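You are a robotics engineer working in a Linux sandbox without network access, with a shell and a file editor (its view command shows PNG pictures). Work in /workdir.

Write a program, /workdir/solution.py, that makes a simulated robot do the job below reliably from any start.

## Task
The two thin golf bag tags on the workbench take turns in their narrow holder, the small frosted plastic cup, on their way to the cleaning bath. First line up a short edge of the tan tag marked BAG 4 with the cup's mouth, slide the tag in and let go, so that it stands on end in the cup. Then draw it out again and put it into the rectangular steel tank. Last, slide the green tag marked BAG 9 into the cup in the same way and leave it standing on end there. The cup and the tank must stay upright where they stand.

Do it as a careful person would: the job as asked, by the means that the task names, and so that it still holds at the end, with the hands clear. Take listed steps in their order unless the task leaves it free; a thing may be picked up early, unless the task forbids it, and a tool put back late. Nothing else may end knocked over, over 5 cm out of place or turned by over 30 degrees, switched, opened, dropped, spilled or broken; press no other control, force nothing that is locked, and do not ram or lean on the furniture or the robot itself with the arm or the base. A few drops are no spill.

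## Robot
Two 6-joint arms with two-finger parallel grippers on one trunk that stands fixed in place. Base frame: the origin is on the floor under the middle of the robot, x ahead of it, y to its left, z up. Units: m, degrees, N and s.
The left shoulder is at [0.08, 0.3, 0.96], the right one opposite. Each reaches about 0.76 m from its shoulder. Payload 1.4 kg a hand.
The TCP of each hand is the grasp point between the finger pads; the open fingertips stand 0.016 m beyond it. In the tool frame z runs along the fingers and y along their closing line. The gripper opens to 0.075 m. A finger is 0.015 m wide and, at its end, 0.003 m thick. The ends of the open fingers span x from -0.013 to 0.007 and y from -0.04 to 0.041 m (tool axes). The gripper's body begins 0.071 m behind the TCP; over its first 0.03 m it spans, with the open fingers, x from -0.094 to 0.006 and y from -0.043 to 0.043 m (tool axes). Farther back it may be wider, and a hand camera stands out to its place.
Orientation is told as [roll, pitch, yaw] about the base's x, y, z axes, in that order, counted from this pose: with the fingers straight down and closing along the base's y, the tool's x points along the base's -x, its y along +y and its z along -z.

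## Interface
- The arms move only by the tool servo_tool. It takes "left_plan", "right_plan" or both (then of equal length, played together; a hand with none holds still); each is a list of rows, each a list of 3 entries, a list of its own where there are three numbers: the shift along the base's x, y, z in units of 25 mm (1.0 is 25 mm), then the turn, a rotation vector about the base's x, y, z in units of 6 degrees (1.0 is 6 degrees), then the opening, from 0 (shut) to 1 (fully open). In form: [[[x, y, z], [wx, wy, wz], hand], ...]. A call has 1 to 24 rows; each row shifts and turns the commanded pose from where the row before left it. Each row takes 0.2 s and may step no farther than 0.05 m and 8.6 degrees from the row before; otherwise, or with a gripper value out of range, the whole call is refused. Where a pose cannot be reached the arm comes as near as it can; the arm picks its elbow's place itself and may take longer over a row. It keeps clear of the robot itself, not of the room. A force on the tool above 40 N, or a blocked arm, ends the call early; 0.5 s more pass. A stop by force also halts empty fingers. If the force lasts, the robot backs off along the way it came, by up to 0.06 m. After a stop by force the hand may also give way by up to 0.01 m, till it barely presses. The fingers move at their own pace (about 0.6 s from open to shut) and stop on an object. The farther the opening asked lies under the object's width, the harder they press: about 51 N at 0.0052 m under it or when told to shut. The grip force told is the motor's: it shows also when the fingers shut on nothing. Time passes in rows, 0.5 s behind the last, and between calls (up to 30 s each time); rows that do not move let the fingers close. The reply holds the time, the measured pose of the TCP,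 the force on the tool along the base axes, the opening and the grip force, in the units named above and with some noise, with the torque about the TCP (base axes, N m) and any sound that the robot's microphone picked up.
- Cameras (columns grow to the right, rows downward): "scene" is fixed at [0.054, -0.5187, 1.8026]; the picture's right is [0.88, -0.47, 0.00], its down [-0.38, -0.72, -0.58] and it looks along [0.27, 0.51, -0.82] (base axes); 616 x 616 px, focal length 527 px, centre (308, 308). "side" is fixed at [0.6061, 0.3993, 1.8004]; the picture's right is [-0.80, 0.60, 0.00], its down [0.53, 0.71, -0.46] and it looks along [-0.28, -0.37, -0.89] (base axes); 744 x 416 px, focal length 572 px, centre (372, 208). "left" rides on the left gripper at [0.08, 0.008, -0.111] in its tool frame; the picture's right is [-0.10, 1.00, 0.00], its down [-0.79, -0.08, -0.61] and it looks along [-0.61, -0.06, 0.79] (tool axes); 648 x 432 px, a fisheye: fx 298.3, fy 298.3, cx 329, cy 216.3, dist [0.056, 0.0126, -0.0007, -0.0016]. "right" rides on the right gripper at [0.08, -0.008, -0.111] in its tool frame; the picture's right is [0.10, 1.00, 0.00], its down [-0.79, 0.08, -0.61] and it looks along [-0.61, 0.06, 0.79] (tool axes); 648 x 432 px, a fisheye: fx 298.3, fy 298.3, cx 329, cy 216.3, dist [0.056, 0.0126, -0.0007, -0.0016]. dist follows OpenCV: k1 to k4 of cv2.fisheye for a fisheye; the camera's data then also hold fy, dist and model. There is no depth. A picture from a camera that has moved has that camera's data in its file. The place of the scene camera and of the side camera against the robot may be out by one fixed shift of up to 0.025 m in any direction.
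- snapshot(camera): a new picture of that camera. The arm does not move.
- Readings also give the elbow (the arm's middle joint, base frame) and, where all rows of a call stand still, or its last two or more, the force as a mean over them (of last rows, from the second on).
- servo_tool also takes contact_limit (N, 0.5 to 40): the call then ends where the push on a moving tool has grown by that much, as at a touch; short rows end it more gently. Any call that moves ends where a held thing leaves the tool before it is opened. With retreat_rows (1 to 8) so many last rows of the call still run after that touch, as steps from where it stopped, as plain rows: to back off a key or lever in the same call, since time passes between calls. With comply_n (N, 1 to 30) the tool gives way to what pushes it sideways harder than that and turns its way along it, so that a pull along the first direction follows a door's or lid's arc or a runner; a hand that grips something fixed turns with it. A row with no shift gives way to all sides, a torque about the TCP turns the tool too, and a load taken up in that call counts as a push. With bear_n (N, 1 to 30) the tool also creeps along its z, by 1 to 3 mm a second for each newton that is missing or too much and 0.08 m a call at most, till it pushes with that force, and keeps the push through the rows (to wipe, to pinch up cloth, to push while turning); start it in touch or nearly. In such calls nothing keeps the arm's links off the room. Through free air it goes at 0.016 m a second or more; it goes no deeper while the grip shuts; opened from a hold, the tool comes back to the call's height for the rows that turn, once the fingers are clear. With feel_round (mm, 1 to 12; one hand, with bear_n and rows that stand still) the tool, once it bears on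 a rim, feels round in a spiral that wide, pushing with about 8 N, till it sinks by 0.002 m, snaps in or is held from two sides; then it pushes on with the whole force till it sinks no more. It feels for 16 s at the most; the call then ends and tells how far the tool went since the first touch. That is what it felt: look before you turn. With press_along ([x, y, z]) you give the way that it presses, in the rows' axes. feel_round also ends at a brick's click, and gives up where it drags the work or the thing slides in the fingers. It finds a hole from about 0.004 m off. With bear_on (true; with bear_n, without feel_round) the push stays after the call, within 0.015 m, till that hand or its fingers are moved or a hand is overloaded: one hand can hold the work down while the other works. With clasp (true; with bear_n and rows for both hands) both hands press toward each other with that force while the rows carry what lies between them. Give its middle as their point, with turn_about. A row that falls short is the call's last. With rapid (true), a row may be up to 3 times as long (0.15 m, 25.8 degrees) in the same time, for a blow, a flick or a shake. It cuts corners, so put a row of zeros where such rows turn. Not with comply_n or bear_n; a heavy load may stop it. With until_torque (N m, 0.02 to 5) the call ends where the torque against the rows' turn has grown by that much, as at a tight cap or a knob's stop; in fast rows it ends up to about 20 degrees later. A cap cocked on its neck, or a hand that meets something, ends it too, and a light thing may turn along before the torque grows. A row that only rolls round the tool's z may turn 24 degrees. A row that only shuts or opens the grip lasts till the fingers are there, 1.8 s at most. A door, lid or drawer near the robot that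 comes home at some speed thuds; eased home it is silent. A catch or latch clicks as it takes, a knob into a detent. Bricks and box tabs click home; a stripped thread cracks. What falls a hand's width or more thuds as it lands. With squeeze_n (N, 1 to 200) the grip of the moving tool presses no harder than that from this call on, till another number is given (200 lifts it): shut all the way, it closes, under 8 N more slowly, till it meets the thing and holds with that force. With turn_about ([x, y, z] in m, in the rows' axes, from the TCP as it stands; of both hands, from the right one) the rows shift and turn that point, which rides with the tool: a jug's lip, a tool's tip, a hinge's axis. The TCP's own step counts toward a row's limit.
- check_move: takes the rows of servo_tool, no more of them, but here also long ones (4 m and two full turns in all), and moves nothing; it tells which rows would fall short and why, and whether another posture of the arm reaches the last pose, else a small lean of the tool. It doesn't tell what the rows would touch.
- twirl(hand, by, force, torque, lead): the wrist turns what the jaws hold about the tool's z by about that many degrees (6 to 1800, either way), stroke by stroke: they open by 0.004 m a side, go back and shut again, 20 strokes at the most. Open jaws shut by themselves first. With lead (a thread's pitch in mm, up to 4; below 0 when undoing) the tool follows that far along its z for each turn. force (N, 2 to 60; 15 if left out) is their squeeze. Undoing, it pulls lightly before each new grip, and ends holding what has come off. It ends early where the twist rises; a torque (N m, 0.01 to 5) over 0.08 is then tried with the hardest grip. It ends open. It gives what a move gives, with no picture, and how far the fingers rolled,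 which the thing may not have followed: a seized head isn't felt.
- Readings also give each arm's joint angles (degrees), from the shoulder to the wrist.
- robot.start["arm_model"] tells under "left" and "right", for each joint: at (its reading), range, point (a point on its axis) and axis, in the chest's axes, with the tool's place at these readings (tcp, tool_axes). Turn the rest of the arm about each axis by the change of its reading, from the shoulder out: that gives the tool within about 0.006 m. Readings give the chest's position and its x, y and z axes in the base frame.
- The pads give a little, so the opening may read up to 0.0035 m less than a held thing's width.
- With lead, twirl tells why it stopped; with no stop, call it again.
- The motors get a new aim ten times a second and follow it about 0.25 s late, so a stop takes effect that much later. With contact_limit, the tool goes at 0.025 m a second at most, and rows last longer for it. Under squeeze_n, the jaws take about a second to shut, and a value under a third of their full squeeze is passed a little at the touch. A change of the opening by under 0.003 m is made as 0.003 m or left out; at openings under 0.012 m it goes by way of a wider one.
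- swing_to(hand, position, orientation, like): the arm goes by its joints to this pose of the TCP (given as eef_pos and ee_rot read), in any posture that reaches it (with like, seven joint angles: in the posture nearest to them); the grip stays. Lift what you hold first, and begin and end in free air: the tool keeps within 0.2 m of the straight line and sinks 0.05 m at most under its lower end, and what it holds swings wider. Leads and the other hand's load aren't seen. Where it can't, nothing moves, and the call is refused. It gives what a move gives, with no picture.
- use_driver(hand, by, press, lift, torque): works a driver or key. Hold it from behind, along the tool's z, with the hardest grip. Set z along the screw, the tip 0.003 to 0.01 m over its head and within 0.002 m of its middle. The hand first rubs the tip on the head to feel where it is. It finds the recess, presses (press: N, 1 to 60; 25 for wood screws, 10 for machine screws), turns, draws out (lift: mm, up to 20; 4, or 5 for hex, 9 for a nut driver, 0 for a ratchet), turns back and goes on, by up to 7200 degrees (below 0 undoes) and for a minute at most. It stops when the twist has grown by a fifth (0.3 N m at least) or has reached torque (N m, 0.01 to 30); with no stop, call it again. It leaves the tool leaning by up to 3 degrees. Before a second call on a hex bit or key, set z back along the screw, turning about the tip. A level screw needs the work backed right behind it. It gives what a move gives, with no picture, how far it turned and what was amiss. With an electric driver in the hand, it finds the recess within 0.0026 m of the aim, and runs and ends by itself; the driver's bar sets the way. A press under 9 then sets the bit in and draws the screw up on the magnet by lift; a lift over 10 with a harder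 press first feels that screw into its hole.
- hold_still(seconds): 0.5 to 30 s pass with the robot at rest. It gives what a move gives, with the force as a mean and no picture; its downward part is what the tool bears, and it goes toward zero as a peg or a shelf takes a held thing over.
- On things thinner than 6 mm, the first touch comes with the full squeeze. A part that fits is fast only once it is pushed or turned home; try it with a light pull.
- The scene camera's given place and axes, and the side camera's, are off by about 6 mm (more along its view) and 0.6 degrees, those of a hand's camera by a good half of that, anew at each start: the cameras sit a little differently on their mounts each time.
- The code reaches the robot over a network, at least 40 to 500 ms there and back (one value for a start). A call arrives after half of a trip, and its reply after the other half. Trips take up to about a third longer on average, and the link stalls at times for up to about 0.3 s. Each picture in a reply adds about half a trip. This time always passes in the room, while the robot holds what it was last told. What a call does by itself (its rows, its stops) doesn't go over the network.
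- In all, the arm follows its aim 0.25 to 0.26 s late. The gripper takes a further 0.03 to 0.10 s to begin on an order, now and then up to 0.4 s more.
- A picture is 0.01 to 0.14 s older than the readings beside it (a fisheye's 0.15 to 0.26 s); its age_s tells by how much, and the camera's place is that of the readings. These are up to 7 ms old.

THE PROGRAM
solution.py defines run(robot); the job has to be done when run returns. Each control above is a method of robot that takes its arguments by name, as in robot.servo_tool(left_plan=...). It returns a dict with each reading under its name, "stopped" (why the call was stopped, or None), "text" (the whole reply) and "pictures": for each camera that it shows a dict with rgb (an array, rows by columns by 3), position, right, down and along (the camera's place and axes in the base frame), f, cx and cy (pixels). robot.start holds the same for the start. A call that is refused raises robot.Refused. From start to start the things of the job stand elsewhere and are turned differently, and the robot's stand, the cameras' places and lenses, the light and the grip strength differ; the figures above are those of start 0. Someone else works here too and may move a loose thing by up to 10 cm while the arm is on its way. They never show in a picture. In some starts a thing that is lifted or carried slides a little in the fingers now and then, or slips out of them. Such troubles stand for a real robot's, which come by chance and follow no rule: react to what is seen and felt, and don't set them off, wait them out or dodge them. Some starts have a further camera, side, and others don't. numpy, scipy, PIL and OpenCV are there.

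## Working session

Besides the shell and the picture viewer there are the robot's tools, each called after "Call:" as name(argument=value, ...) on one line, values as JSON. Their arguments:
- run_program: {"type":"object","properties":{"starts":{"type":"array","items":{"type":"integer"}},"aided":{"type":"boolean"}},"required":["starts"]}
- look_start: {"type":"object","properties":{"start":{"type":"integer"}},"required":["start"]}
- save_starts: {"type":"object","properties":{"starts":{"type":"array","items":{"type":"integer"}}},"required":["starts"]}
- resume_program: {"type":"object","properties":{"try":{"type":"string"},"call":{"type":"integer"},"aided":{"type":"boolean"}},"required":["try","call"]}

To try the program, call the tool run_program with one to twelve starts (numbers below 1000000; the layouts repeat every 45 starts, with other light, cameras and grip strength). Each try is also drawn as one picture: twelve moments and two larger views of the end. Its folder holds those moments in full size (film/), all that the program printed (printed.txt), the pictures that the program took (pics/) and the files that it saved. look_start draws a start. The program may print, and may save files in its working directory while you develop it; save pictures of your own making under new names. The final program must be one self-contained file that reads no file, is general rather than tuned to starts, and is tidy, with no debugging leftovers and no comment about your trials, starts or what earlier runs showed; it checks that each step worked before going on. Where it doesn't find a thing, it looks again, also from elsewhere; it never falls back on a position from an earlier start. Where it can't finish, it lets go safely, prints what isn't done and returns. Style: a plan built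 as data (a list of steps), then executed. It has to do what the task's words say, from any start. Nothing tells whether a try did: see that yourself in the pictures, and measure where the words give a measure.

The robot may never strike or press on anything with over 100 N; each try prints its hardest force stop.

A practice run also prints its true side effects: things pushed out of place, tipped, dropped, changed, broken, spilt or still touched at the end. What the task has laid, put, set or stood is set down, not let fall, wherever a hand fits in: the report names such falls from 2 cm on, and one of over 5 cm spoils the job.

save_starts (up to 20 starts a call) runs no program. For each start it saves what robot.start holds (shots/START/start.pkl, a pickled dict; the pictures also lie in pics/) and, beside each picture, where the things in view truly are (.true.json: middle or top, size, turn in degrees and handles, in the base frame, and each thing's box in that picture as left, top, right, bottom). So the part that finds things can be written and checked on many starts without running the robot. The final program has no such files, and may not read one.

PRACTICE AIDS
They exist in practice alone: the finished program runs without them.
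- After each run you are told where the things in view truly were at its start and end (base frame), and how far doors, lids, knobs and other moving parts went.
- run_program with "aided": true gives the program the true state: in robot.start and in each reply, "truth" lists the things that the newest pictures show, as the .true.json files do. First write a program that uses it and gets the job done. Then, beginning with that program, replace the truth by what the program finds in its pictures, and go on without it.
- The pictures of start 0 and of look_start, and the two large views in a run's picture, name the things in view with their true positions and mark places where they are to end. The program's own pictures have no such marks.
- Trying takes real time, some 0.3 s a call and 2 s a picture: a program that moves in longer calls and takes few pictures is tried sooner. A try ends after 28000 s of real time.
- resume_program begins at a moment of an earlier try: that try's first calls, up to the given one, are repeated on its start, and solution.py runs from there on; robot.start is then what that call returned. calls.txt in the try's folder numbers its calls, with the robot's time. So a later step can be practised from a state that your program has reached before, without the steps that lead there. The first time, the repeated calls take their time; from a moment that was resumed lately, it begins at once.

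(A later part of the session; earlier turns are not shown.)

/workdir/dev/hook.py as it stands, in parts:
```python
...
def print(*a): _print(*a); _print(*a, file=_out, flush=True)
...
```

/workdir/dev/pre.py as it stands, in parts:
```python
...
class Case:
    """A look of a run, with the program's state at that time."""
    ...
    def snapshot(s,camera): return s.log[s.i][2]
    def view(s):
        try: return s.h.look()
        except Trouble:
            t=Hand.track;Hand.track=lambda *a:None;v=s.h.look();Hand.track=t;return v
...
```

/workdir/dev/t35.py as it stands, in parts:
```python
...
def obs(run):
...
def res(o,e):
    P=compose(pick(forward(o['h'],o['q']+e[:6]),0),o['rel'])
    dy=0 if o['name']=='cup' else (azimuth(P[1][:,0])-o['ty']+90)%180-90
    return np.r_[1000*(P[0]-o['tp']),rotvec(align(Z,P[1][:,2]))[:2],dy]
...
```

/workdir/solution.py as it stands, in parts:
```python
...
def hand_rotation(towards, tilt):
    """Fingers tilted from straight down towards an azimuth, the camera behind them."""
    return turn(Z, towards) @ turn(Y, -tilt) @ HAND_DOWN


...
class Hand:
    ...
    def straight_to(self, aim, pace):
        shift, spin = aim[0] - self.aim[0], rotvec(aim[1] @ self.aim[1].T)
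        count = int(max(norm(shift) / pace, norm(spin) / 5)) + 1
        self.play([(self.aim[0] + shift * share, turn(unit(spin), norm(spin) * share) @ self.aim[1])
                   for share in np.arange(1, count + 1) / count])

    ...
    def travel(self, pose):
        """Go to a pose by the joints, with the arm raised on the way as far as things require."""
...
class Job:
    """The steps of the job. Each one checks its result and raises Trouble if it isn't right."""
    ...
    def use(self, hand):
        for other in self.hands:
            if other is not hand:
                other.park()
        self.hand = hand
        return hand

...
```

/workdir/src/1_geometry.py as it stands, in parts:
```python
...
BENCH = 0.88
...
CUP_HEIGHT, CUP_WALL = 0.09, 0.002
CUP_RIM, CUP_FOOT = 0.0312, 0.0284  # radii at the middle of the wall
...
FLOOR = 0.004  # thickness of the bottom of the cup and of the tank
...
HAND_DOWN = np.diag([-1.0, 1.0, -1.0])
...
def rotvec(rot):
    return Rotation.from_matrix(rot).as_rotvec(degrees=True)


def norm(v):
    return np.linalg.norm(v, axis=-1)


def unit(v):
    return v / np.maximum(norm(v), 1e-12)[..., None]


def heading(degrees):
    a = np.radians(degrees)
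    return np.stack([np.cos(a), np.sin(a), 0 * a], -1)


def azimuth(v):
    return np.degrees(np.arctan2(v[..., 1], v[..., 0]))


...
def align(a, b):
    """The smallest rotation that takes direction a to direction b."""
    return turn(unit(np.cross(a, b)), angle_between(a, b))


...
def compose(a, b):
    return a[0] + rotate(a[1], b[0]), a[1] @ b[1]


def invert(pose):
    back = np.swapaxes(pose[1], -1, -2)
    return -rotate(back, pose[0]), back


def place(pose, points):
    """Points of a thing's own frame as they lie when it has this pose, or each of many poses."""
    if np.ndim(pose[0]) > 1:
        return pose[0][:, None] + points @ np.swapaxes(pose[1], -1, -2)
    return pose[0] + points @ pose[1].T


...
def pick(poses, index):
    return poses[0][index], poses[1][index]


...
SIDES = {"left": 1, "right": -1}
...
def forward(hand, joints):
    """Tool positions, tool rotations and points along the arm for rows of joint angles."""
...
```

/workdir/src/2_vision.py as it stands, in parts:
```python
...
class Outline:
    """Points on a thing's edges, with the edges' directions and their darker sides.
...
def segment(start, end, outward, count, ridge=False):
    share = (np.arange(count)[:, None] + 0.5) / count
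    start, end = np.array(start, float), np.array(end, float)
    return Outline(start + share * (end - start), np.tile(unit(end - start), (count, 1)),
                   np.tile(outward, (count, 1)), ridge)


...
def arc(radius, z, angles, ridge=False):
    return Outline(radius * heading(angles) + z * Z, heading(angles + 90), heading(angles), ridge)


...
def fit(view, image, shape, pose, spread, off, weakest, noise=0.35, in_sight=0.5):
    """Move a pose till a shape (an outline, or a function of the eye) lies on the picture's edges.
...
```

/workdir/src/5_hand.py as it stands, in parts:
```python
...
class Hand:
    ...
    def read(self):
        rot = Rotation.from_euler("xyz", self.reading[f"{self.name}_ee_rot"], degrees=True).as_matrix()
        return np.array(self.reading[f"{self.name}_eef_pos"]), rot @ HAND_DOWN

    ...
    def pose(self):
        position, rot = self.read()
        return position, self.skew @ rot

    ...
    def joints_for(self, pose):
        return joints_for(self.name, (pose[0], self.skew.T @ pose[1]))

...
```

```bash
cd /workdir && cat > dev/t36.py <<'E'
exec(open('dev/t35.py').read().split("if __name__")[0])
PRI=np.array([.7,1.2,1.2,1.5,1.5,4])
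def disc(e,h,A):
    q=np.array([o['q'] for o in A]);rel=np.array([o['rel'][0] for o in A]),np.array([o['rel'][1] for o in A])
    P=compose(forward(h,q+e)[:2],rel);names=np.array([o['name'] for o in A])
    top=np.array([{'cup':.09,'tank':.069}.get(n,0) for n in names]);pt=P[0]+P[1][:,:,2]*top[:,None]
    z=pt[:,2]-BENCH-np.where(top,top,.0025)
    prev=np.array([max([j for j in range(i) if names[j]==names[i]],default=i) for i in range(len(A))])
    dy=((azimuth(P[1][:,:,0])-azimuth(P[1][prev][:,:,0])+90)%180-90)*(names!='cup')
    return np.r_[e/PRI,np.arcsinh(np.r_[np.degrees(P[1][:,:2,2]).ravel()/1,z/.003,((pt-pt[prev])[:,:2]/.003).ravel(),dy/1])]
def keyp(o,e):
    P=compose(pick(forward(o['h'],o['q']+e),0),o['rel']);return place(P,{'cup':.09,'tank':.069}.get(o['name'],0)*Z),P[1]
for run in sys.argv[1:]:
  O=obs(run)
  for h in SIDES:
    A=[o for o in O if o['h']==h];e=np.zeros(6);last={}
    for n,o in enumerate(A[:34]):
        p,R=keyp(o,e);j=1000*(p-last.get(o['name'],p));lean=rotvec(align(Z,R[:,2]))[:2]
        t=time.time();e=least_squares(disc,e,args=(h,A[:n+1])).x
        last[o['name']]=keyp(o,e)[0]
        print(f"{run[4:]} {h[0]} {o['i']:3d} {o['name']:5s} {o['by']:7s} jump {j} lean {lean} e {e} err {res(o,e)}")
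E
python3 dev/t36.py 011_start6 011_start2 011_start10| cut -c1-170
```

```text
start6 r   5 tan   locate  jump [0. 0. 0.] lean [-0.2 -2.4] e [ 0.   0.4  0.4  0.8  0.6 -1.4] err [-4.1  6.4 -0.1 -0.1 -0.5  3.9]
start6 r   7 tan   measure jump [-5.1 -0.6  1.1] lean [ 1.2 -0.5] e [-0.   0.3  0.4  1.   0.  -3.7] err [-7.8  4.6  0.3  0.5  0.3  1.5]
start6 r  16 tan   locate  jump [34.6 93.2 -0.6] lean [ 0.4 -0.3] e [ 0.1  0.3  0.4  1.1 -0.1 -4. ] err [-7.1  6.4 -0.2  0.3 -0.2  2.3]
start6 r  18 tan   measure jump [ 1.1 -0.2 -0.6] lean [0.5 0.5] e [ 0.1  0.3  0.4  1.2 -0.3 -4.3] err [-5.7  5.4 -0.4  0.3  0.3  1.8]
start6 r  21 tan   measure jump [ 0.5 -1.  -0.7] lean [0.7 0.3] e [ 0.1  0.2  0.4  1.2 -0.4 -4.5] err [-5.2  3.8 -0.7  0.5  0.3  1.6]
start6 r  25 tan   measure jump [-0.  -0.4  0.5] lean [0.5 0. ] e [ 0.1  0.2  0.4  1.3 -0.5 -4.7] err [-5.3  3.1 -0.1  0.4  0.   1.4]
start6 r  39 tan   locate  jump [  0.6 -20.7   0.5] lean [-0.1 -0.4] e [ 0.   0.2  0.4  1.3 -0.5 -4.9] err [-6.2  4.6  0.2 -0.  -0.3  1.3]
start6 r  41 tan   measure jump [-0.8 -0.8  0.1] lean [ 0.3 -0.1] e [ 0.   0.2  0.4  1.3 -0.5 -5.1] err [-7.   3.5  0.2  0.2 -0.   1.2]
start6 r  44 tan   measure jump [-0.4 -0.3  0.1] lean [ 0.5 -0.3] e [ 0.   0.2  0.4  1.3 -0.6 -5.2] err [-7.3  3.   0.2  0.4 -0.2  1.1]
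start6 r  47 tan   measure jump [-1.   1.4  0.1] lean [ 0.4 -0.5] e [ 0.   0.2  0.4  1.4 -0.6 -5.4] err [-8.2  4.1  0.2  0.3 -0.4  0.9]
start6 r  55 cup   locate  jump [0. 0. 0.] lean [-0.  1.] e [ 0.   0.1  0.5  1.3 -0.6 -5.4] err [-16.7   3.3   3.2  -0.    1.    0. ]
start6 r  57 cup   measure jump [11.4 -1.3 -4.6] lean [-1.4  0.9] e [ 0.1 -0.1  0.8  1.3 -0.6 -5.5] err [-6.1  0.3 -1.  -1.3  1.   0. ]
start6 r  61 cup   measure jump [-2.1  4.1 -1.4] lean [-0.2  0.3] e [ 0.1 -0.1  0.8  1.3 -0.5 -5.5] err [-7.1  6.2 -2.2 -0.2  0.2  0. ]
start6 r  64 cup   measure jump [-0.7 -4.6  2.4] lean [ 0.6 -0.9] e [ 0.1 -0.1  0.7  1.3 -0.6 -5.6] err [-6.3  2.8  0.2  0.6 -0.7  0. ]
start6 r  67 cup   measure jump [ 0.2 -2.6 -0. ] lean [ 0.7 -0.7] e [ 0.  -0.1  0.7  1.3 -0.6 -5.6] err [-6.3  0.4  0.1  0.7 -0.6  0. ]
start6 r  80 cup   locate  jump [-0.6  1.2  0.2] lean [-0.4  0.1] e [ 0.  -0.1  0.7  1.3 -0.6 -5.7] err [-8.  -0.1  0.2 -0.3  0.1  0. ]
start6 r  84 cup   locate  jump [-1.4  2.5  0.4] lean [0.4 0.4] e [ 0.  -0.1  0.8  1.3 -0.6 -5.6] err [-10.2   3.3   0.7   0.4   0.5   0. ]
start6 r  86 cup   measure jump [ 1.  -1.9 -0.5] lean [0.4 0.6] e [ 0.  -0.1  0.8  1.3 -0.7 -5.7] err [-9.3  1.3  0.2  0.4  0.6  0. ]
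start6 r  90 cup   measure jump [ 0.6  0.  -0.8] lean [0.3 0.5] e [ 0.  -0.2  0.8  1.3 -0.7 -5.7] err [-8.4  1.2 -0.5  0.3  0.5  0. ]
start6 r  92 cup   measure jump [-0.6 -0.1  0.1] lean [0.3 0.5] e [ 0.  -0.2  0.8  1.3 -0.7 -5.7] err [-8.9  1.  -0.3  0.3  0.4  0. ]
start6 r 104 tank  locate  jump [0. 0. 0.] lean [-0.3 -0.2] e [ 0.  -0.2  0.8  1.2 -0.7 -5.7] err [-0.6  3.9 -1.6 -0.3 -0.3 -0.7]
start6 r 107 tank  measure jump [-2.6 -3.8  2.7] lean [ 0.8 -0.3] e [ 0.  -0.2  0.8  1.3 -0.7 -5.7] err [-3.5  1.1  1.1  0.8 -0.2 -1.3]
start6 r 121 tank  locate  jump [-1.9  2.4  0.7] lean [ 0.4 -0. ] e [ 0.  -0.2  0.8  1.3 -0.7 -5.7] err [-5.7  2.9  1.6  0.4  0.  -0.7]
start6 r 125 green locate  jump [0. 0. 0.] lean [ 0.7 -0. ] e [ 0.  -0.2  0.8  1.3 -0.7 -5.7] err [-9.4  1.4  1.   0.7 -0.   0.5]
start6 r 127 green measure jump [ 1.2  0.1 -1.1] lean [-1.7 -1. ] e [ 0.  -0.2  0.9  1.3 -0.7 -5.6] err [-8.4  1.7 -0.2 -1.6 -0.9  0.8]
start6 r 130 green measure jump [-0.4  0.1 -0.3] lean [-0.9 -0.2] e [ 0.  -0.2  0.9  1.3 -0.6 -5.6] err [-8.9  1.9 -0.5 -0.8 -0.1  0.9]
start6 r 134 green measure jump [-0.  -1.4  0.4] lean [-0.4  0.7] e [ 0.  -0.2  0.9  1.3 -0.7 -5.6] err [-8.9  0.6 -0.1 -0.4  0.7 -0.2]
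start6 r 142 cup   locate  jump [-5.3  2.5  1.7] lean [0.6 0.9] e [ 0.  -0.3  0.9  1.3 -0.7 -5.6] err [-15.    3.7   1.4   0.6   0.9   0. ]
start6 r 144 cup   measure jump [ 4.1 -5.1 -2.1] lean [-0.8  0.6] e [ 0.  -0.3  1.   1.2 -0.7 -5.8] err [-10.7  -3.2  -0.7  -0.7   0.6   0. ]
start6 r 148 cup   measure jump [-0.   1.3  0.8] lean [-0.4  0.3] e [ 0.  -0.4  1.1  1.2 -0.7 -5.8] err [-10.3  -1.4   0.1  -0.4   0.3   0. ]
start6 r 159 cup   locate  jump [-1.1  1.   0.5] lean [-0.   0.8] e [ 0.  -0.4  1.1  1.2 -0.7 -5.8] err [-12.    0.2   0.6   0.    0.8   0. ]
start2 l 100 cup   locate  jump [0. 0. 0.] lean [ 0.9 -1.9] e [ 0.   0.3  0.3  0.3 -0.3  2. ] err [-4.  -2.3  0.2  0.2 -0.1  0. ]
start2 l 102 cup   measure jump [ 1.7 -0.2 -0.2] lean [-0.1 -0.2] e [ 0.   0.3  0.2  0.4 -0.2  2.3] err [-2.4 -2.5  0.  -0.1 -0.1  0. ]
start2 l 106 cup   measure jump [0.3 0.9 0. ] lean [-0.2 -0.2] e [ 0.   0.3  0.2  0.5 -0.1  2.3] err [-2.3 -1.4  0.  -0.1 -0.2  0. ]
start2 l 108 cup   measure jump [ 0.5  0.7 -0.1] lean [-0.1 -0.2] e [ 0.   0.3  0.2  0.5 -0.1  2.3] err [-2.1 -0.5 -0.  -0.1 -0.1  0. ]
start2 l 118 tank  locate  jump [0. 0. 0.] lean [-0.9  0.7] e [ 0.   0.3  0.2  0.4 -0.   2.2] err [-1.4 -1.6 -0.2 -0.7  0.6 -2.1]
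start2 l 121 tank  measure jump [ 2.  -2.  -1.8] lean [0.6 0.7] e [ 0.   0.3  0.2  0.3 -0.3  1.9] err [ 0.7 -2.9 -1.8  0.5  0.6 -1.5]
start2 l 136 tank  locate  jump [0.2 0.9 0.1] lean [-0.3 -0.5] e [ 0.   0.3  0.2  0.5 -0.3  1.8] err [ 1.6 -2.9 -1.5 -0.3 -0.4 -1.5]
start2 r   5 tan   locate  jump [0. 0. 0.] lean [2.9 0.3] e [-0.   0.5  0.5  0.3 -1.1  2.7] err [-1.4 -2.8  0.4  0.5  0.3 -0.9]
start2 r   7 tan   measure jump [-0.2  0.6 -1.5] lean [ 0.5 -0.1] e [-0.   0.4  0.5  0.5 -1.1  3.4] err [-2.4 -3.3 -0.6  0.2 -0.  -0.2]
start2 r   9 tan   measure jump [-1.2  0.8 -0.4] lean [-0.1 -0.2] e [ 0.   0.4  0.5  0.6 -1.   3.4] err [-4.1 -2.5 -0.7 -0.  -0.1 -0.1]
start2 r  11 tan   measure jump [-0.8  1.   0.1] lean [ 0.1 -0. ] e [ 0.   0.3  0.5  0.6 -1.   3.4] err [-5.  -1.7 -0.4  0.1 -0.  -0.1]
start2 r  25 tan   locate  jump [42.6 -5.3  1. ] lean [ 1.  -0.6] e [ 0.1  0.3  0.6  0.7 -0.8  3.9] err [-2.8 -3.4  0.3  0.9 -0.5  0.5]
start2 r  27 tan   measure jump [-1.3  3.7 -0.4] lean [0.3 0.4] e [ 0.1  0.1  0.7  0.8 -1.   3.1] err [-4.8 -1.9  0.3  0.3  0.2 -0.2]
start2 r  36 tan   locate  jump [75.5 -4.4 -0.7] lean [ 0.7 -0.2] e [ 0.2 -0.   1.   0.9 -1.   2.6] err [-6.2 -5.1 -0.3  0.7 -0.  -0.7]
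start2 r  38 tan   measure jump [-1.  4.  0.] lean [0.1 0. ] e [ 0.2 -0.1  1.   0.9 -0.9  2.9] err [-7.6 -1.1 -0.2  0.1  0.1  0.3]
start2 r  41 tan   measure jump [ 0.2 -1.7  0.4] lean [ 0.2 -0.1] e [ 0.2 -0.1  1.   0.9 -0.9  3. ] err [-7.5 -2.8  0.2  0.1 -0.  -0.6]
start2 r  45 tan   measure jump [ 0.5 -0.6  0.1] lean [-0.3  0. ] e [ 0.2 -0.1  1.   0.9 -0.9  2.9] err [-6.9 -3.3  0.2 -0.2  0.  -0.7]
start2 r  59 tan   locate  jump [-70.2   0.1  -0.1] lean [0.7 0. ] e [ 0.2 -0.1  1.   0.9 -1.   2.9] err [-6.  -4.5  0.1  0.6  0.  -0.4]
start2 r  61 tan   measure jump [-0.7  2.8  0.7] lean [-0.   0.9] e [ 0.2 -0.1  1.1  0.9 -1.   2.6] err [-6.9 -2.5  0.8 -0.   0.8 -0.4]
start2 r  64 tan   measure jump [-0.6 -0.1  0.1] lean [-0.2  0.6] e [ 0.2 -0.1  1.1  0.8 -1.1  2.6] err [-7.4 -2.6  0.9 -0.2  0.6 -0.5]
start2 r  67 tan   measure jump [ 0.  -0.2 -0.5] lean [-0.4  0.7] e [ 0.2 -0.1  1.1  0.8 -1.1  2.5] err [-7.3 -2.9  0.4 -0.3  0.6 -0.6]
start2 r  75 cup   locate  jump [0. 0. 0.] lean [0.3 0.6] e [ 0.2 -0.1  1.1  0.8 -1.1  2.3] err [-14.4  -7.7   3.7   0.3   0.6   0. ]
start2 r  77 cup   measure jump [ 7.2  2.6 -4.6] lean [0.1 0.6] e [ 0.2 -0.2  1.2  0.7 -1.   2.7] err [-6.7 -5.8 -0.9 -0.1  0.3  0. ]
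start2 r  81 cup   measure jump [-3.4  0.1  2.8] lean [ 0.8 -0.1] e [ 0.2 -0.2  1.4  0.7 -1.   2.8] err [-10.   -4.7   1.6   0.7  -0.1   0. ]
start2 r  84 cup   measure jump [-0.9 -0.1 -1.3] lean [0.8 1.1] e [ 0.2 -0.3  1.4  0.7 -1.   3. ] err [-12.5  -5.2   0.4   0.7   1.    0. ]
start2 r  94 cup   locate  jump [1.1 1.2 1. ] lean [-0.1  0.3] e [ 0.2 -0.2  1.3  0.7 -1.   3. ] err [-9.1 -5.2  1.2 -0.1  0.3  0. ]
start2 r 141 green locate  jump [0. 0. 0.] lean [-1.1 -0.1] e [ 0.2 -0.2  1.3  0.7 -1.   3. ] err [-9.2 -4.2  0.2 -1.1 -0.1 -0.3]
start2 r 143 green measure jump [ 1.  -0.2 -0.7] lean [-0.7  0.4] e [ 0.2 -0.2  1.4  0.7 -0.9  3. ] err [-8.1 -4.3 -0.5 -0.6  0.4  0. ]
start2 r 146 green measure jump [-0.5 -0.6 -0.2] lean [-0.3  0.4] e [ 0.2 -0.3  1.4  0.7 -0.9  3. ] err [-8.6 -4.8 -0.6 -0.3  0.4  0. ]
start2 r 150 green measure jump [ 0.3 -0.1 -0.3] lean [-0.3  0.3] e [ 0.2 -0.3  1.4  0.7 -0.9  3. ] err [-8.4 -4.9 -0.9 -0.3  0.3  0. ]
start2 r 164 green locate  jump [5.  6.3 0.3] lean [ 0.9 -1.3] e [ 0.2 -0.2  1.3  0.8 -0.9  3. ] err [-7.6 -5.8 -0.5  0.9 -1.3 -0.2]
start2 r 166 green measure jump [-0.   2.6  0.8] lean [-0.3 -0.3] e [ 0.2 -0.3  1.4  0.7 -0.9  3. ] err [-7.9 -3.1  0.2 -0.3 -0.3  0.1]
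start2 r 168 green measure jump [-0.6  0.2 -0.2] lean [0.2 0.5] e [ 0.2 -0.3  1.4  0.7 -0.9  3. ] err [-8.5 -3.   0.   0.2  0.4  0.1]
start2 r 170 green measure jump [ 0.4 -1.4 -0.3] lean [0.3 1.1] e [ 0.2 -0.3  1.4  0.7 -1.   3. ] err [-8.  -4.5 -0.2  0.3  1.1  0. ]
start2 r 178 cup   locate  jump [-4.9 -1.2  4. ] lean [0.3 0.4] e [ 0.2 -0.3  1.4  0.7 -0.9  3. ] err [-15.3  -6.7   5.2   0.3   0.4   0. ]
start2 r 180 cup   measure jump [ 4.4 -4.1 -4.9] lean [-0.7  0.4] e [ 0.2 -0.4  1.6  0.7 -1.   2.9] err [-11.4 -12.3   0.1  -0.6   0.5   0. ]
start2 r 184 cup   measure jump [-0.5  4.3  0.5] lean [-0.   1.1] e [ 0.2 -0.5  1.7  0.6 -1.   2.9] err [-12.9  -7.4   0.6  -0.1   1.    0. ]
start2 r 186 cup   measure jump [-0.6  0.9  0. ] lean [0.1 1. ] e [ 0.2 -0.5  1.7  0.6 -1.   3. ] err [-13.4  -6.5   0.6   0.    1.    0. ]
start2 r 199 cup   locate  jump [ 0.9 -0.1  1.5] lean [-0.2  0.6] e [ 0.2 -0.5  1.7  0.6 -1.   3. ] err [-10.8  -6.9   2.   -0.2   0.6   0. ]
start10 l  44 tan   locate  jump [0. 0. 0.] lean [0.8 2. ] e [ 0.  -0.  -0.2 -1.   0.3 -1. ] err [3.5 4.  0.6 0.4 0.6 0.2]
start10 l  46 tan   measure jump [ 2.5 -1.8  2. ] lean [-0.4  0.2] e [-0.   0.3 -0.4 -1.2  0.5 -1.2] err [ 7.7  2.2  0.6 -0.3 -0.1 -0.1]
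start10 l  49 tan   measure jump [ 0.4 -0.1  0.2] lean [-0.2 -0. ] e [-0.   0.3 -0.4 -1.2  0.6 -1.1] err [ 8.4  2.3  0.4 -0.1 -0.   0. ]
start10 l  51 tan   measure jump [-0.7 -0.6 -0.3] lean [-0.1 -0.1] e [-0.   0.3 -0.4 -1.2  0.6 -1.1] err [ 7.7  1.8  0.1 -0.1 -0.1  0.1]
start10 l  91 tan   locate  jump [-0.9 55.8 -1.3] lean [-0.   0.9] e [-0.   0.3 -0.5 -1.3  0.7 -1.2] err [ 7.7  4.  -0.7 -0.   0.7  0.3]
start10 l  93 tan   measure jump [ 0.5 -1.6  1.1] lean [0.3 0.7] e [-0.   0.4 -0.5 -1.4  0.8 -0.8] err [8.6 2.2 0.5 0.1 0.6 0.2]
start10 l  96 tan   measure jump [-0.2 -0.4 -0. ] lean [0.1 0.2] e [-0.   0.4 -0.5 -1.5  0.8 -0.8] err [8.5 1.7 0.4 0.1 0.2 0.3]
start10 l  99 tan   measure jump [0.4 0.3 0.1] lean [0.4 0.4] e [-0.   0.4 -0.5 -1.6  0.8 -0.7] err [9.1 1.9 0.5 0.3 0.3 0.4]
start10 l 108 cup   locate  jump [0. 0. 0.] lean [0.4 0.9] e [-0.   0.4 -0.4 -1.7  0.8 -0.4] err [ 9.1  6.9 -1.6  0.3  0.8  0. ]
start10 l 110 cup   measure jump [-0.5 -4.7 -1.4] lean [ 0.6 -0.1] e [-0.   0.4 -0.5 -1.7  0.7 -0.5] err [10.5  2.4 -2.4  0.6 -0.2  0. ]
start10 l 114 cup   measure jump [-1.7  1.1  2.5] lean [0.2 0.3] e [-0.   0.3 -0.4 -1.8  0.7 -0.6] err [8.2 2.9 0.2 0.2 0.2 0. ]
start10 l 117 cup   measure jump [-7.3  2.8  0.2] lean [2.6 0.3] e [-0.   0.3 -0.4 -1.8  0.7 -0.6] err [8.9 7.4 0.4 2.6 0.3 0. ]
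start10 r   6 tan   locate  jump [0. 0. 0.] lean [ 0.8 -1. ] e [-0.   0.3  0.3  0.5 -0.2  0.4] err [-3.2  0.9 -0.   0.2 -0.2 -2.7]
start10 r   8 tan   measure jump [ 2.4 -3.2 -2.3] lean [ 0.  -0.1] e [0.  0.  0.4 0.8 0.  1.8] err [-4.4 -1.7 -1.1  0.1 -0.3 -1.3]
start10 r  10 tan   measure jump [ 0.6 -0.1 -0.4] lean [ 0.  -0.4] e [ 0.  -0.1  0.4  0.9  0.   1.7] err [-4.2 -1.8 -1.   0.1 -0.3 -1.4]
start10 r  12 tan   measure jump [-0.  -0.2  0.1] lean [-0.  -0.2] e [ 0.  -0.1  0.5  1.   0.   1.7] err [-4.4 -2.  -0.6 -0.  -0.1 -1.4]
start10 r  21 cup   locate  jump [0. 0. 0.] lean [0.1 1.2] e [ 0.  -0.1  0.5  1.   0.1  1.9] err [-19.9  -8.5   2.1   0.1   1.2   0. ]
start10 r  23 cup   measure jump [ 8.6  5.3 -3.9] lean [0.1 1.2] e [-0.   0.1  0.4  1.   0.3  2.9] err [-7.8 -2.5 -0.7  0.   0.3  0. ]
start10 r  27 cup   measure jump [ 7.1 14.7  2.5] lean [-0.2 -0.2] e [0.  0.3 0.1 1.1 0.4 2.9] err [-6.8 -3.8  1.1 -0.2 -0.2  0. ]
start10 r  67 tan   locate  jump [-64.5  -3.4   1. ] lean [-0.8  0.2] e [-0.1  0.4 -0.   0.8  0.4  2.7] err [-5.1 -0.6  0.3 -0.5  0.1 -0.4]
start10 r  69 tan   measure jump [-0.1  1.4 -1.6] lean [0.2 0.6] e [-0.1  0.4 -0.   0.8  0.4  2.6] err [-4.9  0.7 -1.1  0.2  0.5  0.5]
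start10 r  72 tan   measure jump [ 0.7 -0.8 -0. ] lean [0.3 0.7] e [-0.1  0.4 -0.   0.8  0.3  2.5] err [-4.  -0.2 -0.9  0.2  0.7  0.4]
start10 r  75 tan   measure jump [ 0.7 -1.6  0.4] lean [0.3 0.5] e [-0.1  0.4 -0.   0.8  0.2  2.5] err [-3.1 -2.  -0.4  0.3  0.5 -0.7]
```

```bash
cd /workdir && cat > dev/t37.py <<'E'
exec(open('dev/t35.py').read().split("if __name__")[0])
old=cup_outline
def mk(d,df):
  def new(eye):
    facing = azimuth(eye)
    radius = CUP_FOOT + (CUP_RIM - CUP_FOOT) * eye[2] / CUP_HEIGHT
    graze = np.degrees(np.arccos(min(radius / max(norm(eye[:2]), 1e-6), 0.9)))
    outline = arc(CUP_RIM + d, CUP_HEIGHT, facing + np.linspace(graze, 360 - graze, 42))
    a=facing + np.linspace(12 - graze, graze - 12, 28)
    outline += Outline((CUP_RIM-d) * heading(a) + CUP_HEIGHT * Z, heading(a + 90), -heading(a))
    outline += arc(CUP_FOOT - CUP_WALL / 2, FLOOR, facing + np.arange(0, 360, 12.0))
    for side in (heading(facing + graze), heading(facing - graze)):
        outline += segment((CUP_FOOT + df) * side + FLOOR * Z, (CUP_RIM + df) * side + CUP_HEIGHT * Z, side, 10)
    return outline
  return new
models=[old,mk(.001,.0005),mk(.001,-.001)]
for run in sys.argv[1:]:
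  O=obs(run);E={}
  for h in SIDES:
    A=[o for o in O if o['h']==h]
    if A: E[h]=least_squares(lambda e:np.concatenate([res(o,e)/[3,3,3,1,1,1] for o in A]+[e/3]),np.zeros(6),loss='soft_l1').x
  for o in [o for o in O if o['name']=='cup'][:16]:
    c=Case(run,o['i']);v=c.view();e=compose(c.h.pose,o['rel']);s=f"{c.name[4:]:12s} {o['by']:7s} {str(o['held']):5s}"
    for m in models:
        p,sh=fit(v,v.veil,m,e,[.006]*3+[1.3,1.3,4],.004,3.5,in_sight=.28)
        P=compose(pick(forward(o['h'],o['q']+E[o['h']]),0),compose(invert(c.h.pose),p))
        d=1000*(place(P,.09*Z)-o['tp']-.09*Z);f=unit((e[0]-v.pose[0])*[1,1,0]);l=np.cross(Z,f);ln=rotvec(align(Z,P[1][:,2]))
        s+=f" | {sh:.2f} far {d@f:5.1f} lat {d@l:4.1f} z {d[2]:4.1f} p {ln@l:4.1f} r {ln@f:4.1f}"
    print(s)
E
python3 dev/t37.py 011_start6 011_start2 011_start7 011_start10| cut -c1-200
```

```text
start6:55    locate  tan   | 0.88 far  -7.5 lat  5.1 z  4.8 p  0.8 r  0.3 | 0.90 far -11.4 lat  5.5 z  8.8 p  0.3 r  0.3 | 0.88 far  -9.5 lat  5.4 z  7.5 p  0.6 r  0.4
start6:57    measure tan   | 0.96 far  -6.0 lat -2.4 z -1.2 p  1.1 r  0.1 | 0.82 far  -7.2 lat -2.6 z -0.4 p  0.0 r -0.3 | 0.82 far  -7.1 lat -2.6 z -0.5 p  0.1 r -0.3
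start6:61    measure tan   | 0.82 far  -2.1 lat -0.9 z  0.3 p -0.6 r -0.7 | 0.70 far  -2.4 lat -1.1 z  0.6 p -0.1 r -0.7 | 0.70 far  -2.5 lat -1.2 z  0.5 p  0.1 r -0.7
start6:64    measure tan   | 0.96 far  -1.8 lat -1.0 z  0.3 p -0.6 r -0.7 | 0.76 far  -1.9 lat -1.4 z  0.7 p -0.5 r -0.7 | 0.76 far  -2.1 lat -1.5 z  0.6 p -0.4 r -0.7
start6:67    measure tan   | 0.94 far  -4.4 lat -2.1 z  0.4 p -0.8 r -0.6 | 0.73 far  -5.3 lat -2.2 z  1.0 p -0.6 r -0.4 | 0.76 far  -8.8 lat -1.4 z  2.4 p -0.8 r  0.4
start6:80    locate  None  | 0.89 far  -3.3 lat -0.2 z -0.3 p  0.5 r -0.2 | 0.86 far  -4.9 lat -0.1 z  1.7 p  0.3 r -0.1 | 0.79 far  -5.4 lat  0.0 z  2.1 p  0.5 r  0.4
start6:84    locate  None  | 0.93 far  -2.8 lat  1.2 z  1.0 p  0.2 r  0.2 | 0.91 far  -4.4 lat  1.4 z  2.8 p -0.0 r  0.1 | 0.83 far  -4.6 lat  1.4 z  2.9 p  0.0 r  0.1
start6:86    measure None  | 0.93 far  -1.5 lat -0.8 z  0.1 p  0.4 r  0.1 | 0.92 far  -3.3 lat -0.6 z  1.7 p  0.0 r  0.0 | 0.77 far  -3.0 lat -0.6 z  1.5 p -0.0 r -0.1
start6:90    measure None  | 0.93 far  -0.9 lat -0.6 z -0.8 p  0.3 r  0.1 | 0.90 far  -2.4 lat -0.3 z  0.4 p -0.1 r  0.0 | 0.83 far  -2.7 lat -0.3 z  0.6 p -0.1 r -0.0
start6:92    measure None  | 0.90 far  -1.4 lat -0.7 z -0.7 p  0.3 r  0.1 | 0.88 far  -2.6 lat -0.4 z  0.3 p -0.0 r  0.0 | 0.82 far  -3.1 lat -0.4 z  0.5 p -0.2 r -0.0
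start6:142   locate  green | 0.92 far  -7.2 lat  4.7 z  3.4 p  0.8 r  0.7 | 0.90 far -11.0 lat  5.2 z  7.4 p  0.4 r  0.6 | 0.91 far  -7.7 lat  4.9 z  5.0 p  0.8 r  0.6
start6:144   measure green | 1.00 far  -3.8 lat -3.8 z  3.3 p  0.8 r -0.5 | 1.00 far  -4.3 lat -3.8 z  4.4 p  0.1 r -0.3 | 1.00 far  -4.5 lat -3.8 z  4.5 p  0.1 r -0.3
start6:148   measure green | 1.00 far  -2.4 lat -1.3 z  3.4 p  0.4 r -0.4 | 1.00 far  -2.8 lat -1.3 z  4.0 p  0.6 r -0.2 | 1.00 far  -3.1 lat -1.2 z  4.1 p  0.7 r -0.1
start6:159   locate  None  | 0.95 far  -2.8 lat  0.4 z  0.8 p  0.6 r  0.1 | 0.93 far  -5.6 lat  0.9 z  3.9 p  0.3 r  0.1 | 0.83 far  -7.5 lat  1.3 z  5.3 p  0.6 r  0.2
start2:75    locate  tan   | 0.92 far  -6.1 lat  3.9 z  3.6 p  0.1 r  0.4 | 0.88 far  -9.2 lat  3.8 z  7.2 p  0.0 r  0.7 | 0.87 far  -7.1 lat  3.9 z  5.8 p  0.4 r  0.6
start2:77    measure tan   | 0.79 far  -1.3 lat -4.0 z  2.5 p  0.2 r -0.3 | 0.68 far  -5.3 lat -4.7 z  5.0 p -0.3 r -0.2 | 0.64 far -15.7 lat -5.0 z  8.6 p  0.6 r  0.1
start2:81    measure tan   | 0.93 far  -1.8 lat  0.2 z  4.2 p -0.9 r  0.0 | 0.77 far  -1.5 lat  0.1 z  4.2 p -0.4 r  0.3 | 0.76 far  -2.1 lat -0.1 z  4.4 p -0.3 r  0.1
start2:84    measure tan   | 0.70 far  -2.5 lat  0.6 z  3.2 p  0.0 r  0.9 | 0.65 far  -1.6 lat  0.5 z  3.4 p -0.2 r  0.6 | 0.62 far  -1.5 lat  0.5 z  3.4 p -0.3 r  0.6
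start2:94    locate  None  | 0.92 far  -2.1 lat  0.4 z  0.2 p  0.0 r -0.1 | 0.86 far  -4.7 lat  0.1 z  3.3 p -0.2 r  0.0 | 0.76 far  -6.4 lat  0.1 z  4.5 p  0.0 r  0.3
start2:100   locate  None  | 0.89 far  -1.8 lat -0.7 z  0.9 p  0.0 r -0.0 | 0.84 far  -4.5 lat -0.7 z  3.1 p -0.3 r -0.2 | 0.77 far  -4.8 lat -0.8 z  3.3 p -0.2 r -0.4
start2:102   measure None  | 0.93 far  -0.2 lat -1.3 z  0.6 p -0.2 r  0.0 | 0.87 far  -1.9 lat -1.3 z  2.4 p -0.5 r -0.1 | 0.87 far  -1.7 lat -1.3 z  2.2 p -0.4 r -0.2
start2:106   measure None  | 0.90 far  -0.7 lat -0.5 z  0.6 p -0.3 r  0.1 | 0.88 far  -1.7 lat -0.4 z  1.7 p -0.5 r  0.0 | 0.83 far  -2.1 lat -0.5 z  1.9 p -0.6 r -0.0
start2:108   measure None  | 0.91 far  -0.8 lat  0.4 z  0.5 p -0.3 r  0.0 | 0.86 far  -1.9 lat  0.4 z  1.7 p -0.6 r  0.1 | 0.84 far  -2.4 lat  0.3 z  1.9 p -0.7 r  0.0
start2:178   locate  green | 0.88 far  -7.6 lat  3.3 z  5.1 p -0.1 r  0.4 | 0.87 far -11.1 lat  3.1 z  8.8 p -0.2 r  0.7 | 0.87 far  -8.4 lat  3.2 z  7.0 p  0.2 r  0.8
start2:180   measure green | 0.89 far  -6.9 lat -3.8 z  4.9 p  0.6 r -0.3 | 0.80 far  -7.1 lat -4.0 z  6.1 p -0.2 r -0.1 | 0.78 far -16.1 lat -4.3 z  9.0 p  0.6 r  0.4
start2:184   measure green | 0.94 far  -2.7 lat  0.3 z  3.5 p  0.6 r  0.5 | 0.86 far  -2.5 lat  0.1 z  4.0 p -0.0 r  0.7 | 0.86 far  -2.1 lat  0.1 z  3.9 p -0.2 r  0.5
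start2:186   measure green | 0.88 far  -2.5 lat  1.1 z  3.5 p  0.4 r  0.4 | 0.89 far  -2.0 lat  1.0 z  3.8 p  0.1 r  0.6 | 0.86 far  -1.9 lat  1.0 z  3.7 p  0.1 r  0.6
start2:199   locate  None  | 0.90 far  -3.3 lat -0.2 z  0.7 p  0.3 r  0.0 | 0.85 far  -5.6 lat -0.3 z  3.5 p -0.0 r  0.1 | 0.82 far  -4.9 lat -0.2 z  2.9 p  0.1 r  0.2
start7:51    locate  tan   | 0.77 far   2.4 lat -2.1 z -1.4 p -0.1 r -0.1 | 0.88 far  -2.8 lat -2.3 z  3.9 p -0.5 r  0.3 | 0.88 far  -1.8 lat -2.1 z  3.3 p -0.3 r  0.3
start7:58    locate  tan   | 0.77 far  -0.8 lat  0.9 z  0.9 p  0.3 r  0.3 | 0.87 far  -8.0 lat  0.8 z  6.4 p -0.4 r  0.4 | 0.89 far  -4.7 lat  0.8 z  4.7 p  0.0 r  0.4
start7:65    locate  tan   | 0.76 far  -0.6 lat  1.3 z  1.6 p  0.4 r  0.3 | 0.88 far  -7.9 lat  1.0 z  7.4 p -0.3 r  0.4 | 0.89 far  -4.1 lat  1.2 z  5.4 p  0.2 r  0.4
start7:72    locate  tan   | 0.78 far  -0.0 lat  0.9 z  1.3 p  0.5 r  0.4 | 0.86 far  -7.7 lat  0.6 z  7.3 p -0.3 r  0.5 | 0.90 far  -3.8 lat  0.7 z  5.2 p  0.2 r  0.4
start7:79    locate  tan   | 0.75 far   0.1 lat  1.5 z  1.5 p  0.2 r  0.3 | 0.87 far  -7.4 lat  1.1 z  7.3 p -0.4 r  0.5 | 0.88 far  -4.7 lat  1.2 z  5.9 p  0.0 r  0.5
start7:86    locate  tan   | 0.80 far   0.6 lat  0.7 z  0.6 p  0.5 r  0.2 | 0.88 far  -7.0 lat  0.4 z  6.5 p -0.3 r  0.4 | 0.90 far  -4.6 lat  0.4 z  5.3 p  0.1 r  0.4
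start7:93    locate  tan   | 0.78 far   1.2 lat -0.3 z  0.8 p  0.3 r  0.3 | 0.86 far  -6.2 lat -0.7 z  6.5 p -0.4 r  0.5 | 0.89 far  -2.9 lat -0.5 z  4.8 p  0.1 r  0.4
start7:100   locate  tan   | 0.82 far   0.6 lat  0.2 z  0.7 p  0.5 r  0.5 | 0.87 far  -7.0 lat  0.1 z  6.7 p -0.3 r  0.5 | 0.89 far  -3.9 lat  0.1 z  5.0 p  0.2 r  0.5
start7:107   locate  tan   | 0.80 far   0.8 lat  0.8 z  0.4 p  0.3 r  0.3 | 0.86 far  -7.2 lat  0.5 z  6.6 p -0.3 r  0.4 | 0.88 far  -5.1 lat  0.6 z  5.4 p  0.1 r  0.5
start7:114   locate  tan   | 0.79 far  -0.6 lat  0.8 z  1.7 p  0.5 r  0.4 | 0.88 far  -8.2 lat  0.6 z  7.5 p -0.3 r  0.4 | 0.89 far  -4.5 lat  0.8 z  5.5 p  0.2 r  0.3
start7:121   locate  tan   | 0.78 far   0.3 lat  0.8 z  1.4 p  0.5 r  0.3 | 0.87 far  -7.7 lat  0.4 z  7.4 p -0.4 r  0.5 | 0.88 far  -4.7 lat  0.5 z  5.9 p  0.0 r  0.5
start7:128   locate  tan   | 0.80 far  -0.4 lat  1.1 z  1.4 p  0.3 r  0.4 | 0.87 far  -7.2 lat  0.8 z  6.9 p -0.3 r  0.5 | 0.89 far  -3.9 lat  0.9 z  5.1 p  0.1 r  0.5
start10:21   locate  tan   | 0.81 far -10.6 lat  4.5 z  4.4 p  0.3 r  0.4 | 0.81 far -13.9 lat  4.4 z  7.3 p  0.2 r  0.5 | 0.80 far -10.4 lat  4.3 z  5.6 p  0.7 r  0.5
start10:23   measure tan   | 1.00 far  -1.9 lat -0.0 z  0.2 p -0.1 r -0.2 | 1.00 far  -3.3 lat -0.0 z  1.6 p -0.7 r  0.2 | 0.98 far  -3.3 lat  0.0 z  1.6 p -0.6 r  0.2
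start10:27   measure tan   | 0.67 far  -3.3 lat  2.6 z  0.1 p -0.0 r -0.6 | 0.51 far  -3.7 lat  2.5 z  0.9 p -0.0 r -0.4 | 0.51 far  -7.5 lat  3.1 z  2.2 p -0.1 r  0.0
start10:108  locate  tan   | 0.69 far   1.6 lat  1.3 z -2.2 p  1.0 r -0.4 | 0.85 far  -3.0 lat  0.9 z  2.2 p  0.7 r -0.3 | 0.83 far  -3.6 lat  0.9 z  2.5 p  0.7 r -0.6
start10:110  measure tan   | 0.92 far   4.2 lat -2.1 z -4.2 p  0.5 r  0.3 | 0.85 far   0.2 lat -1.4 z -2.2 p  0.3 r -0.6 | 0.85 far  -0.0 lat -1.4 z -2.1 p  0.3 r -0.6
start10:114  measure tan   | 0.85 far   4.3 lat  0.2 z  0.9 p  0.4 r -0.5 | 0.86 far   4.3 lat  0.2 z  1.5 p -0.1 r -0.9 | 0.83 far   4.2 lat -0.0 z  1.7 p -0.4 r -0.9
start10:117  measure tan   | 0.67 far   3.7 lat  1.5 z  1.2 p  3.5 r  0.2 | 0.57 far   3.3 lat  1.4 z  1.5 p  2.2 r  0.5 | 0.48 far   5.2 lat  1.4 z  1.5 p  2.1 r  0.2
```

```bash
cd /workdir && cat > dev/t38.py <<'E'
exec(open('dev/t35.py').read().split("if __name__")[0])
np.set_printoptions(precision=2)
def states(run,h,b):
    log=pickle.load(open(f'runs/{run}/log.pkl','rb'));s=np.zeros(6);q0=None;out={}
    for i,(n,k,r) in enumerate(log):
        if h+'_eef_pos' in r:
            q=joints_for(h,(np.array(r[h+'_eef_pos']),Rotation.from_euler('xyz',r[h+'_ee_rot'],degrees=True).as_matrix()@HAND_DOWN))
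            if q0 is not None: s=np.clip(s+(q-q0)/b,-1,1)
            q0=q
        out[i]=s
    return out
for run in sys.argv[1:]:
  O=obs(run)
  for h in SIDES:
    A=[o for o in O if o['h']==h]
    if len(A)<10: continue
    for b in (.15,.3,.5):
      S=states(run,h,b)
      for mask in ([0]*6,[1,0,0,0,0,0],[1]*6):
        R=lambda e:np.array([res(o,e[:6]-e[6:12]*mask*S[o['i']]) for o in A])
        f=least_squares(lambda e:np.r_[np.arcsinh(R(e)/[2,2,2,1,1,1]).ravel(),e/3],np.zeros(12))
        if b==.3 or sum(mask)==1: print(run,h,b,'cost %.1f'%f.cost,f.x[:6],f.x[6:],'mad',np.median(abs(R(f.x)),0))
E
python3 dev/t38.py 011_start6 011_start2 011_start7 011_start10| cut -c1-220
```

```text
011_start6 right 0.15 cost 48.3 [-0.38  1.15 -0.86  1.53 -0.97 -5.73] [0.14 0.   0.   0.   0.   0.  ] mad [1.61 1.86 0.95 0.36 0.42 0.04]
011_start6 right 0.3 cost 49.7 [-0.36  1.13 -0.83  1.49 -1.   -5.79] [0. 0. 0. 0. 0. 0.] mad [1.5  1.83 0.88 0.33 0.44 0.1 ]
011_start6 right 0.3 cost 48.6 [-0.39  1.15 -0.86  1.52 -0.97 -5.74] [0.12 0.   0.   0.   0.   0.  ] mad [1.59 1.91 0.94 0.35 0.42 0.  ]
011_start6 right 0.3 cost 45.0 [-0.39  1.14 -0.74  1.41 -0.96 -5.72] [ 0.11  0.18  0.05 -0.   -0.01  0.04] mad [1.6  1.97 0.72 0.28 0.4  0.02]
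011_start6 right 0.5 cost 49.0 [-0.39  1.15 -0.86  1.52 -0.98 -5.75] [0.1 0.  0.  0.  0.  0. ] mad [1.56 2.01 0.92 0.35 0.42 0.03]
011_start2 right 0.15 cost 43.0 [ 0.18  1.56 -1.05  1.04 -1.12  3.12] [0.21 0.   0.   0.   0.   0.  ] mad [0.82 1.47 1.74 0.32 0.3  0.09]
011_start2 right 0.3 cost 47.8 [ 0.13  1.6  -1.13  1.1  -1.09  3.13] [0. 0. 0. 0. 0. 0.] mad [1.09 1.75 1.7  0.33 0.3  0.05]
011_start2 right 0.3 cost 42.7 [ 0.24  1.57 -1.05  1.02 -1.16  3.1 ] [0.25 0.   0.   0.   0.   0.  ] mad [0.75 1.6  1.74 0.34 0.33 0.04]
011_start2 right 0.3 cost 39.0 [ 0.19  1.72 -1.09  1.03 -1.07  3.1 ] [ 0.2   0.22  0.02  0.06 -0.13  0.04] mad [0.67 1.45 1.59 0.27 0.33 0.07]
011_start2 right 0.5 cost 43.6 [ 0.26  1.58 -1.07  1.03 -1.18  3.09] [0.23 0.   0.   0.   0.   0.  ] mad [0.83 1.54 1.73 0.34 0.33 0.05]
011_start7 right 0.15 cost 46.3 [-1.31  4.36 -3.46  4.08  0.09  2.39] [1.11 0.   0.   0.   0.   0.  ] mad [0.86 0.56 1.05 0.46 0.44 0.  ]
011_start7 right 0.3 cost 57.9 [-2.52  4.42 -3.65  4.43  0.35  3.06] [0. 0. 0. 0. 0. 0.] mad [0.66 0.86 1.18 0.22 0.52 0.  ]
011_start7 right 0.3 cost 45.3 [-1.29  4.36 -3.45  4.08  0.08  2.43] [1.12 0.   0.   0.   0.   0.  ] mad [0.85 0.56 1.06 0.44 0.44 0.  ]
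011_start7 right 0.3 cost 38.7 [-1.47  4.72 -3.37  4.    0.33  2.1 ] [ 1.05  0.58  0.26  0.07 -0.08  0.58] mad [0.86 0.6  0.96 0.41 0.43 0.  ]
011_start7 right 0.5 cost 45.0 [-1.28  4.38 -3.47  4.11  0.07  2.44] [1.12 0.   0.   0.   0.   0.  ] mad [0.82 0.54 1.06 0.42 0.44 0.  ]
011_start10 left 0.15 cost 12.1 [-0.85 -0.92  1.72 -2.33  0.75 -0.49] [-0.04  0.    0.    0.    0.    0.  ] mad [0.94 0.92 0.84 0.27 0.36 0.12]
011_start10 left 0.3 cost 12.2 [-0.87 -0.88  1.65 -2.3   0.76 -0.48] [0. 0. 0. 0. 0. 0.] mad [0.92 0.96 0.84 0.27 0.36 0.17]
011_start10 left 0.3 cost 12.0 [-0.84 -0.94  1.76 -2.35  0.75 -0.51] [-0.06  0.    0.    0.    0.    0.  ] mad [0.9  1.02 0.83 0.27 0.36 0.11]
011_start10 left 0.3 cost 10.7 [-0.83 -1.05  2.02 -2.47  0.75 -0.55] [-0.09 -0.   -0.11 -0.22 -0.03  0.16] mad [0.27 1.03 0.83 0.21 0.31 0.21]
011_start10 left 0.5 cost 12.0 [-0.84 -0.95  1.77 -2.36  0.74 -0.51] [-0.06  0.    0.    0.    0.    0.  ] mad [0.87 1.06 0.83 0.27 0.36 0.1 ]
011_start10 right 0.15 cost 11.9 [-0.09  1.24 -1.34  1.16  0.3   3.03] [0.14 0.   0.   0.   0.   0.  ] mad [0.36 0.49 0.96 0.26 0.47 0.09]
011_start10 right 0.3 cost 13.0 [ 0.01  1.17 -1.26  1.1   0.17  3.  ] [0. 0. 0. 0. 0. 0.] mad [0.44 1.32 0.87 0.2  0.38 0.1 ]
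011_start10 right 0.3 cost 12.0 [-0.07  1.24 -1.34  1.16  0.29  3.02] [0.14 0.   0.   0.   0.   0.  ] mad [0.34 0.56 0.97 0.25 0.47 0.08]
011_start10 right 0.3 cost 10.6 [ 0.02  1.15 -1.05  0.89  0.19  2.88] [0.17 0.15 0.14 0.1  0.27 0.07] mad [0.32 0.57 1.06 0.14 0.49 0.06]
011_start10 right 0.5 cost 12.0 [-0.06  1.24 -1.34  1.16  0.29  3.02] [0.13 0.   0.   0.   0.   0.  ] mad [0.31 0.56 0.96 0.25 0.46 0.08]
```

```bash
cd /workdir && cp solution.py dev/solution_011.py && cat src/*.py > solution.py && cat >> solution.py <<'E'

import pickle
def run(robot):
    job=Job(robot);out=[]
    for h in job.hands[::-1]:
        job.use(h);s=SIDES[h.name]
        for tilt,p in ((20,[.33,.2*s,1.12]),(70,[.46,.15*s,1.15])):
            h.travel((np.array(p),hand_rotation(-20*s,tilt)))
            q0=joints_for(h.name,h.aim)
            for j in range(6):
                for d in (4,0,-4,0):
                    h.straight_to(pick(forward(h.name,q0+d*np.eye(6)[j]),0),.012)
                    if d>=0: out.append((h.name,tilt,j,d,joints_for(h.name,h.read()),robot.snapshot(camera=h.name)['pictures'][h.name]))
        break
    pickle.dump(out,open('play.pkl','wb'))
E
echo ok
```

```text
ok
```

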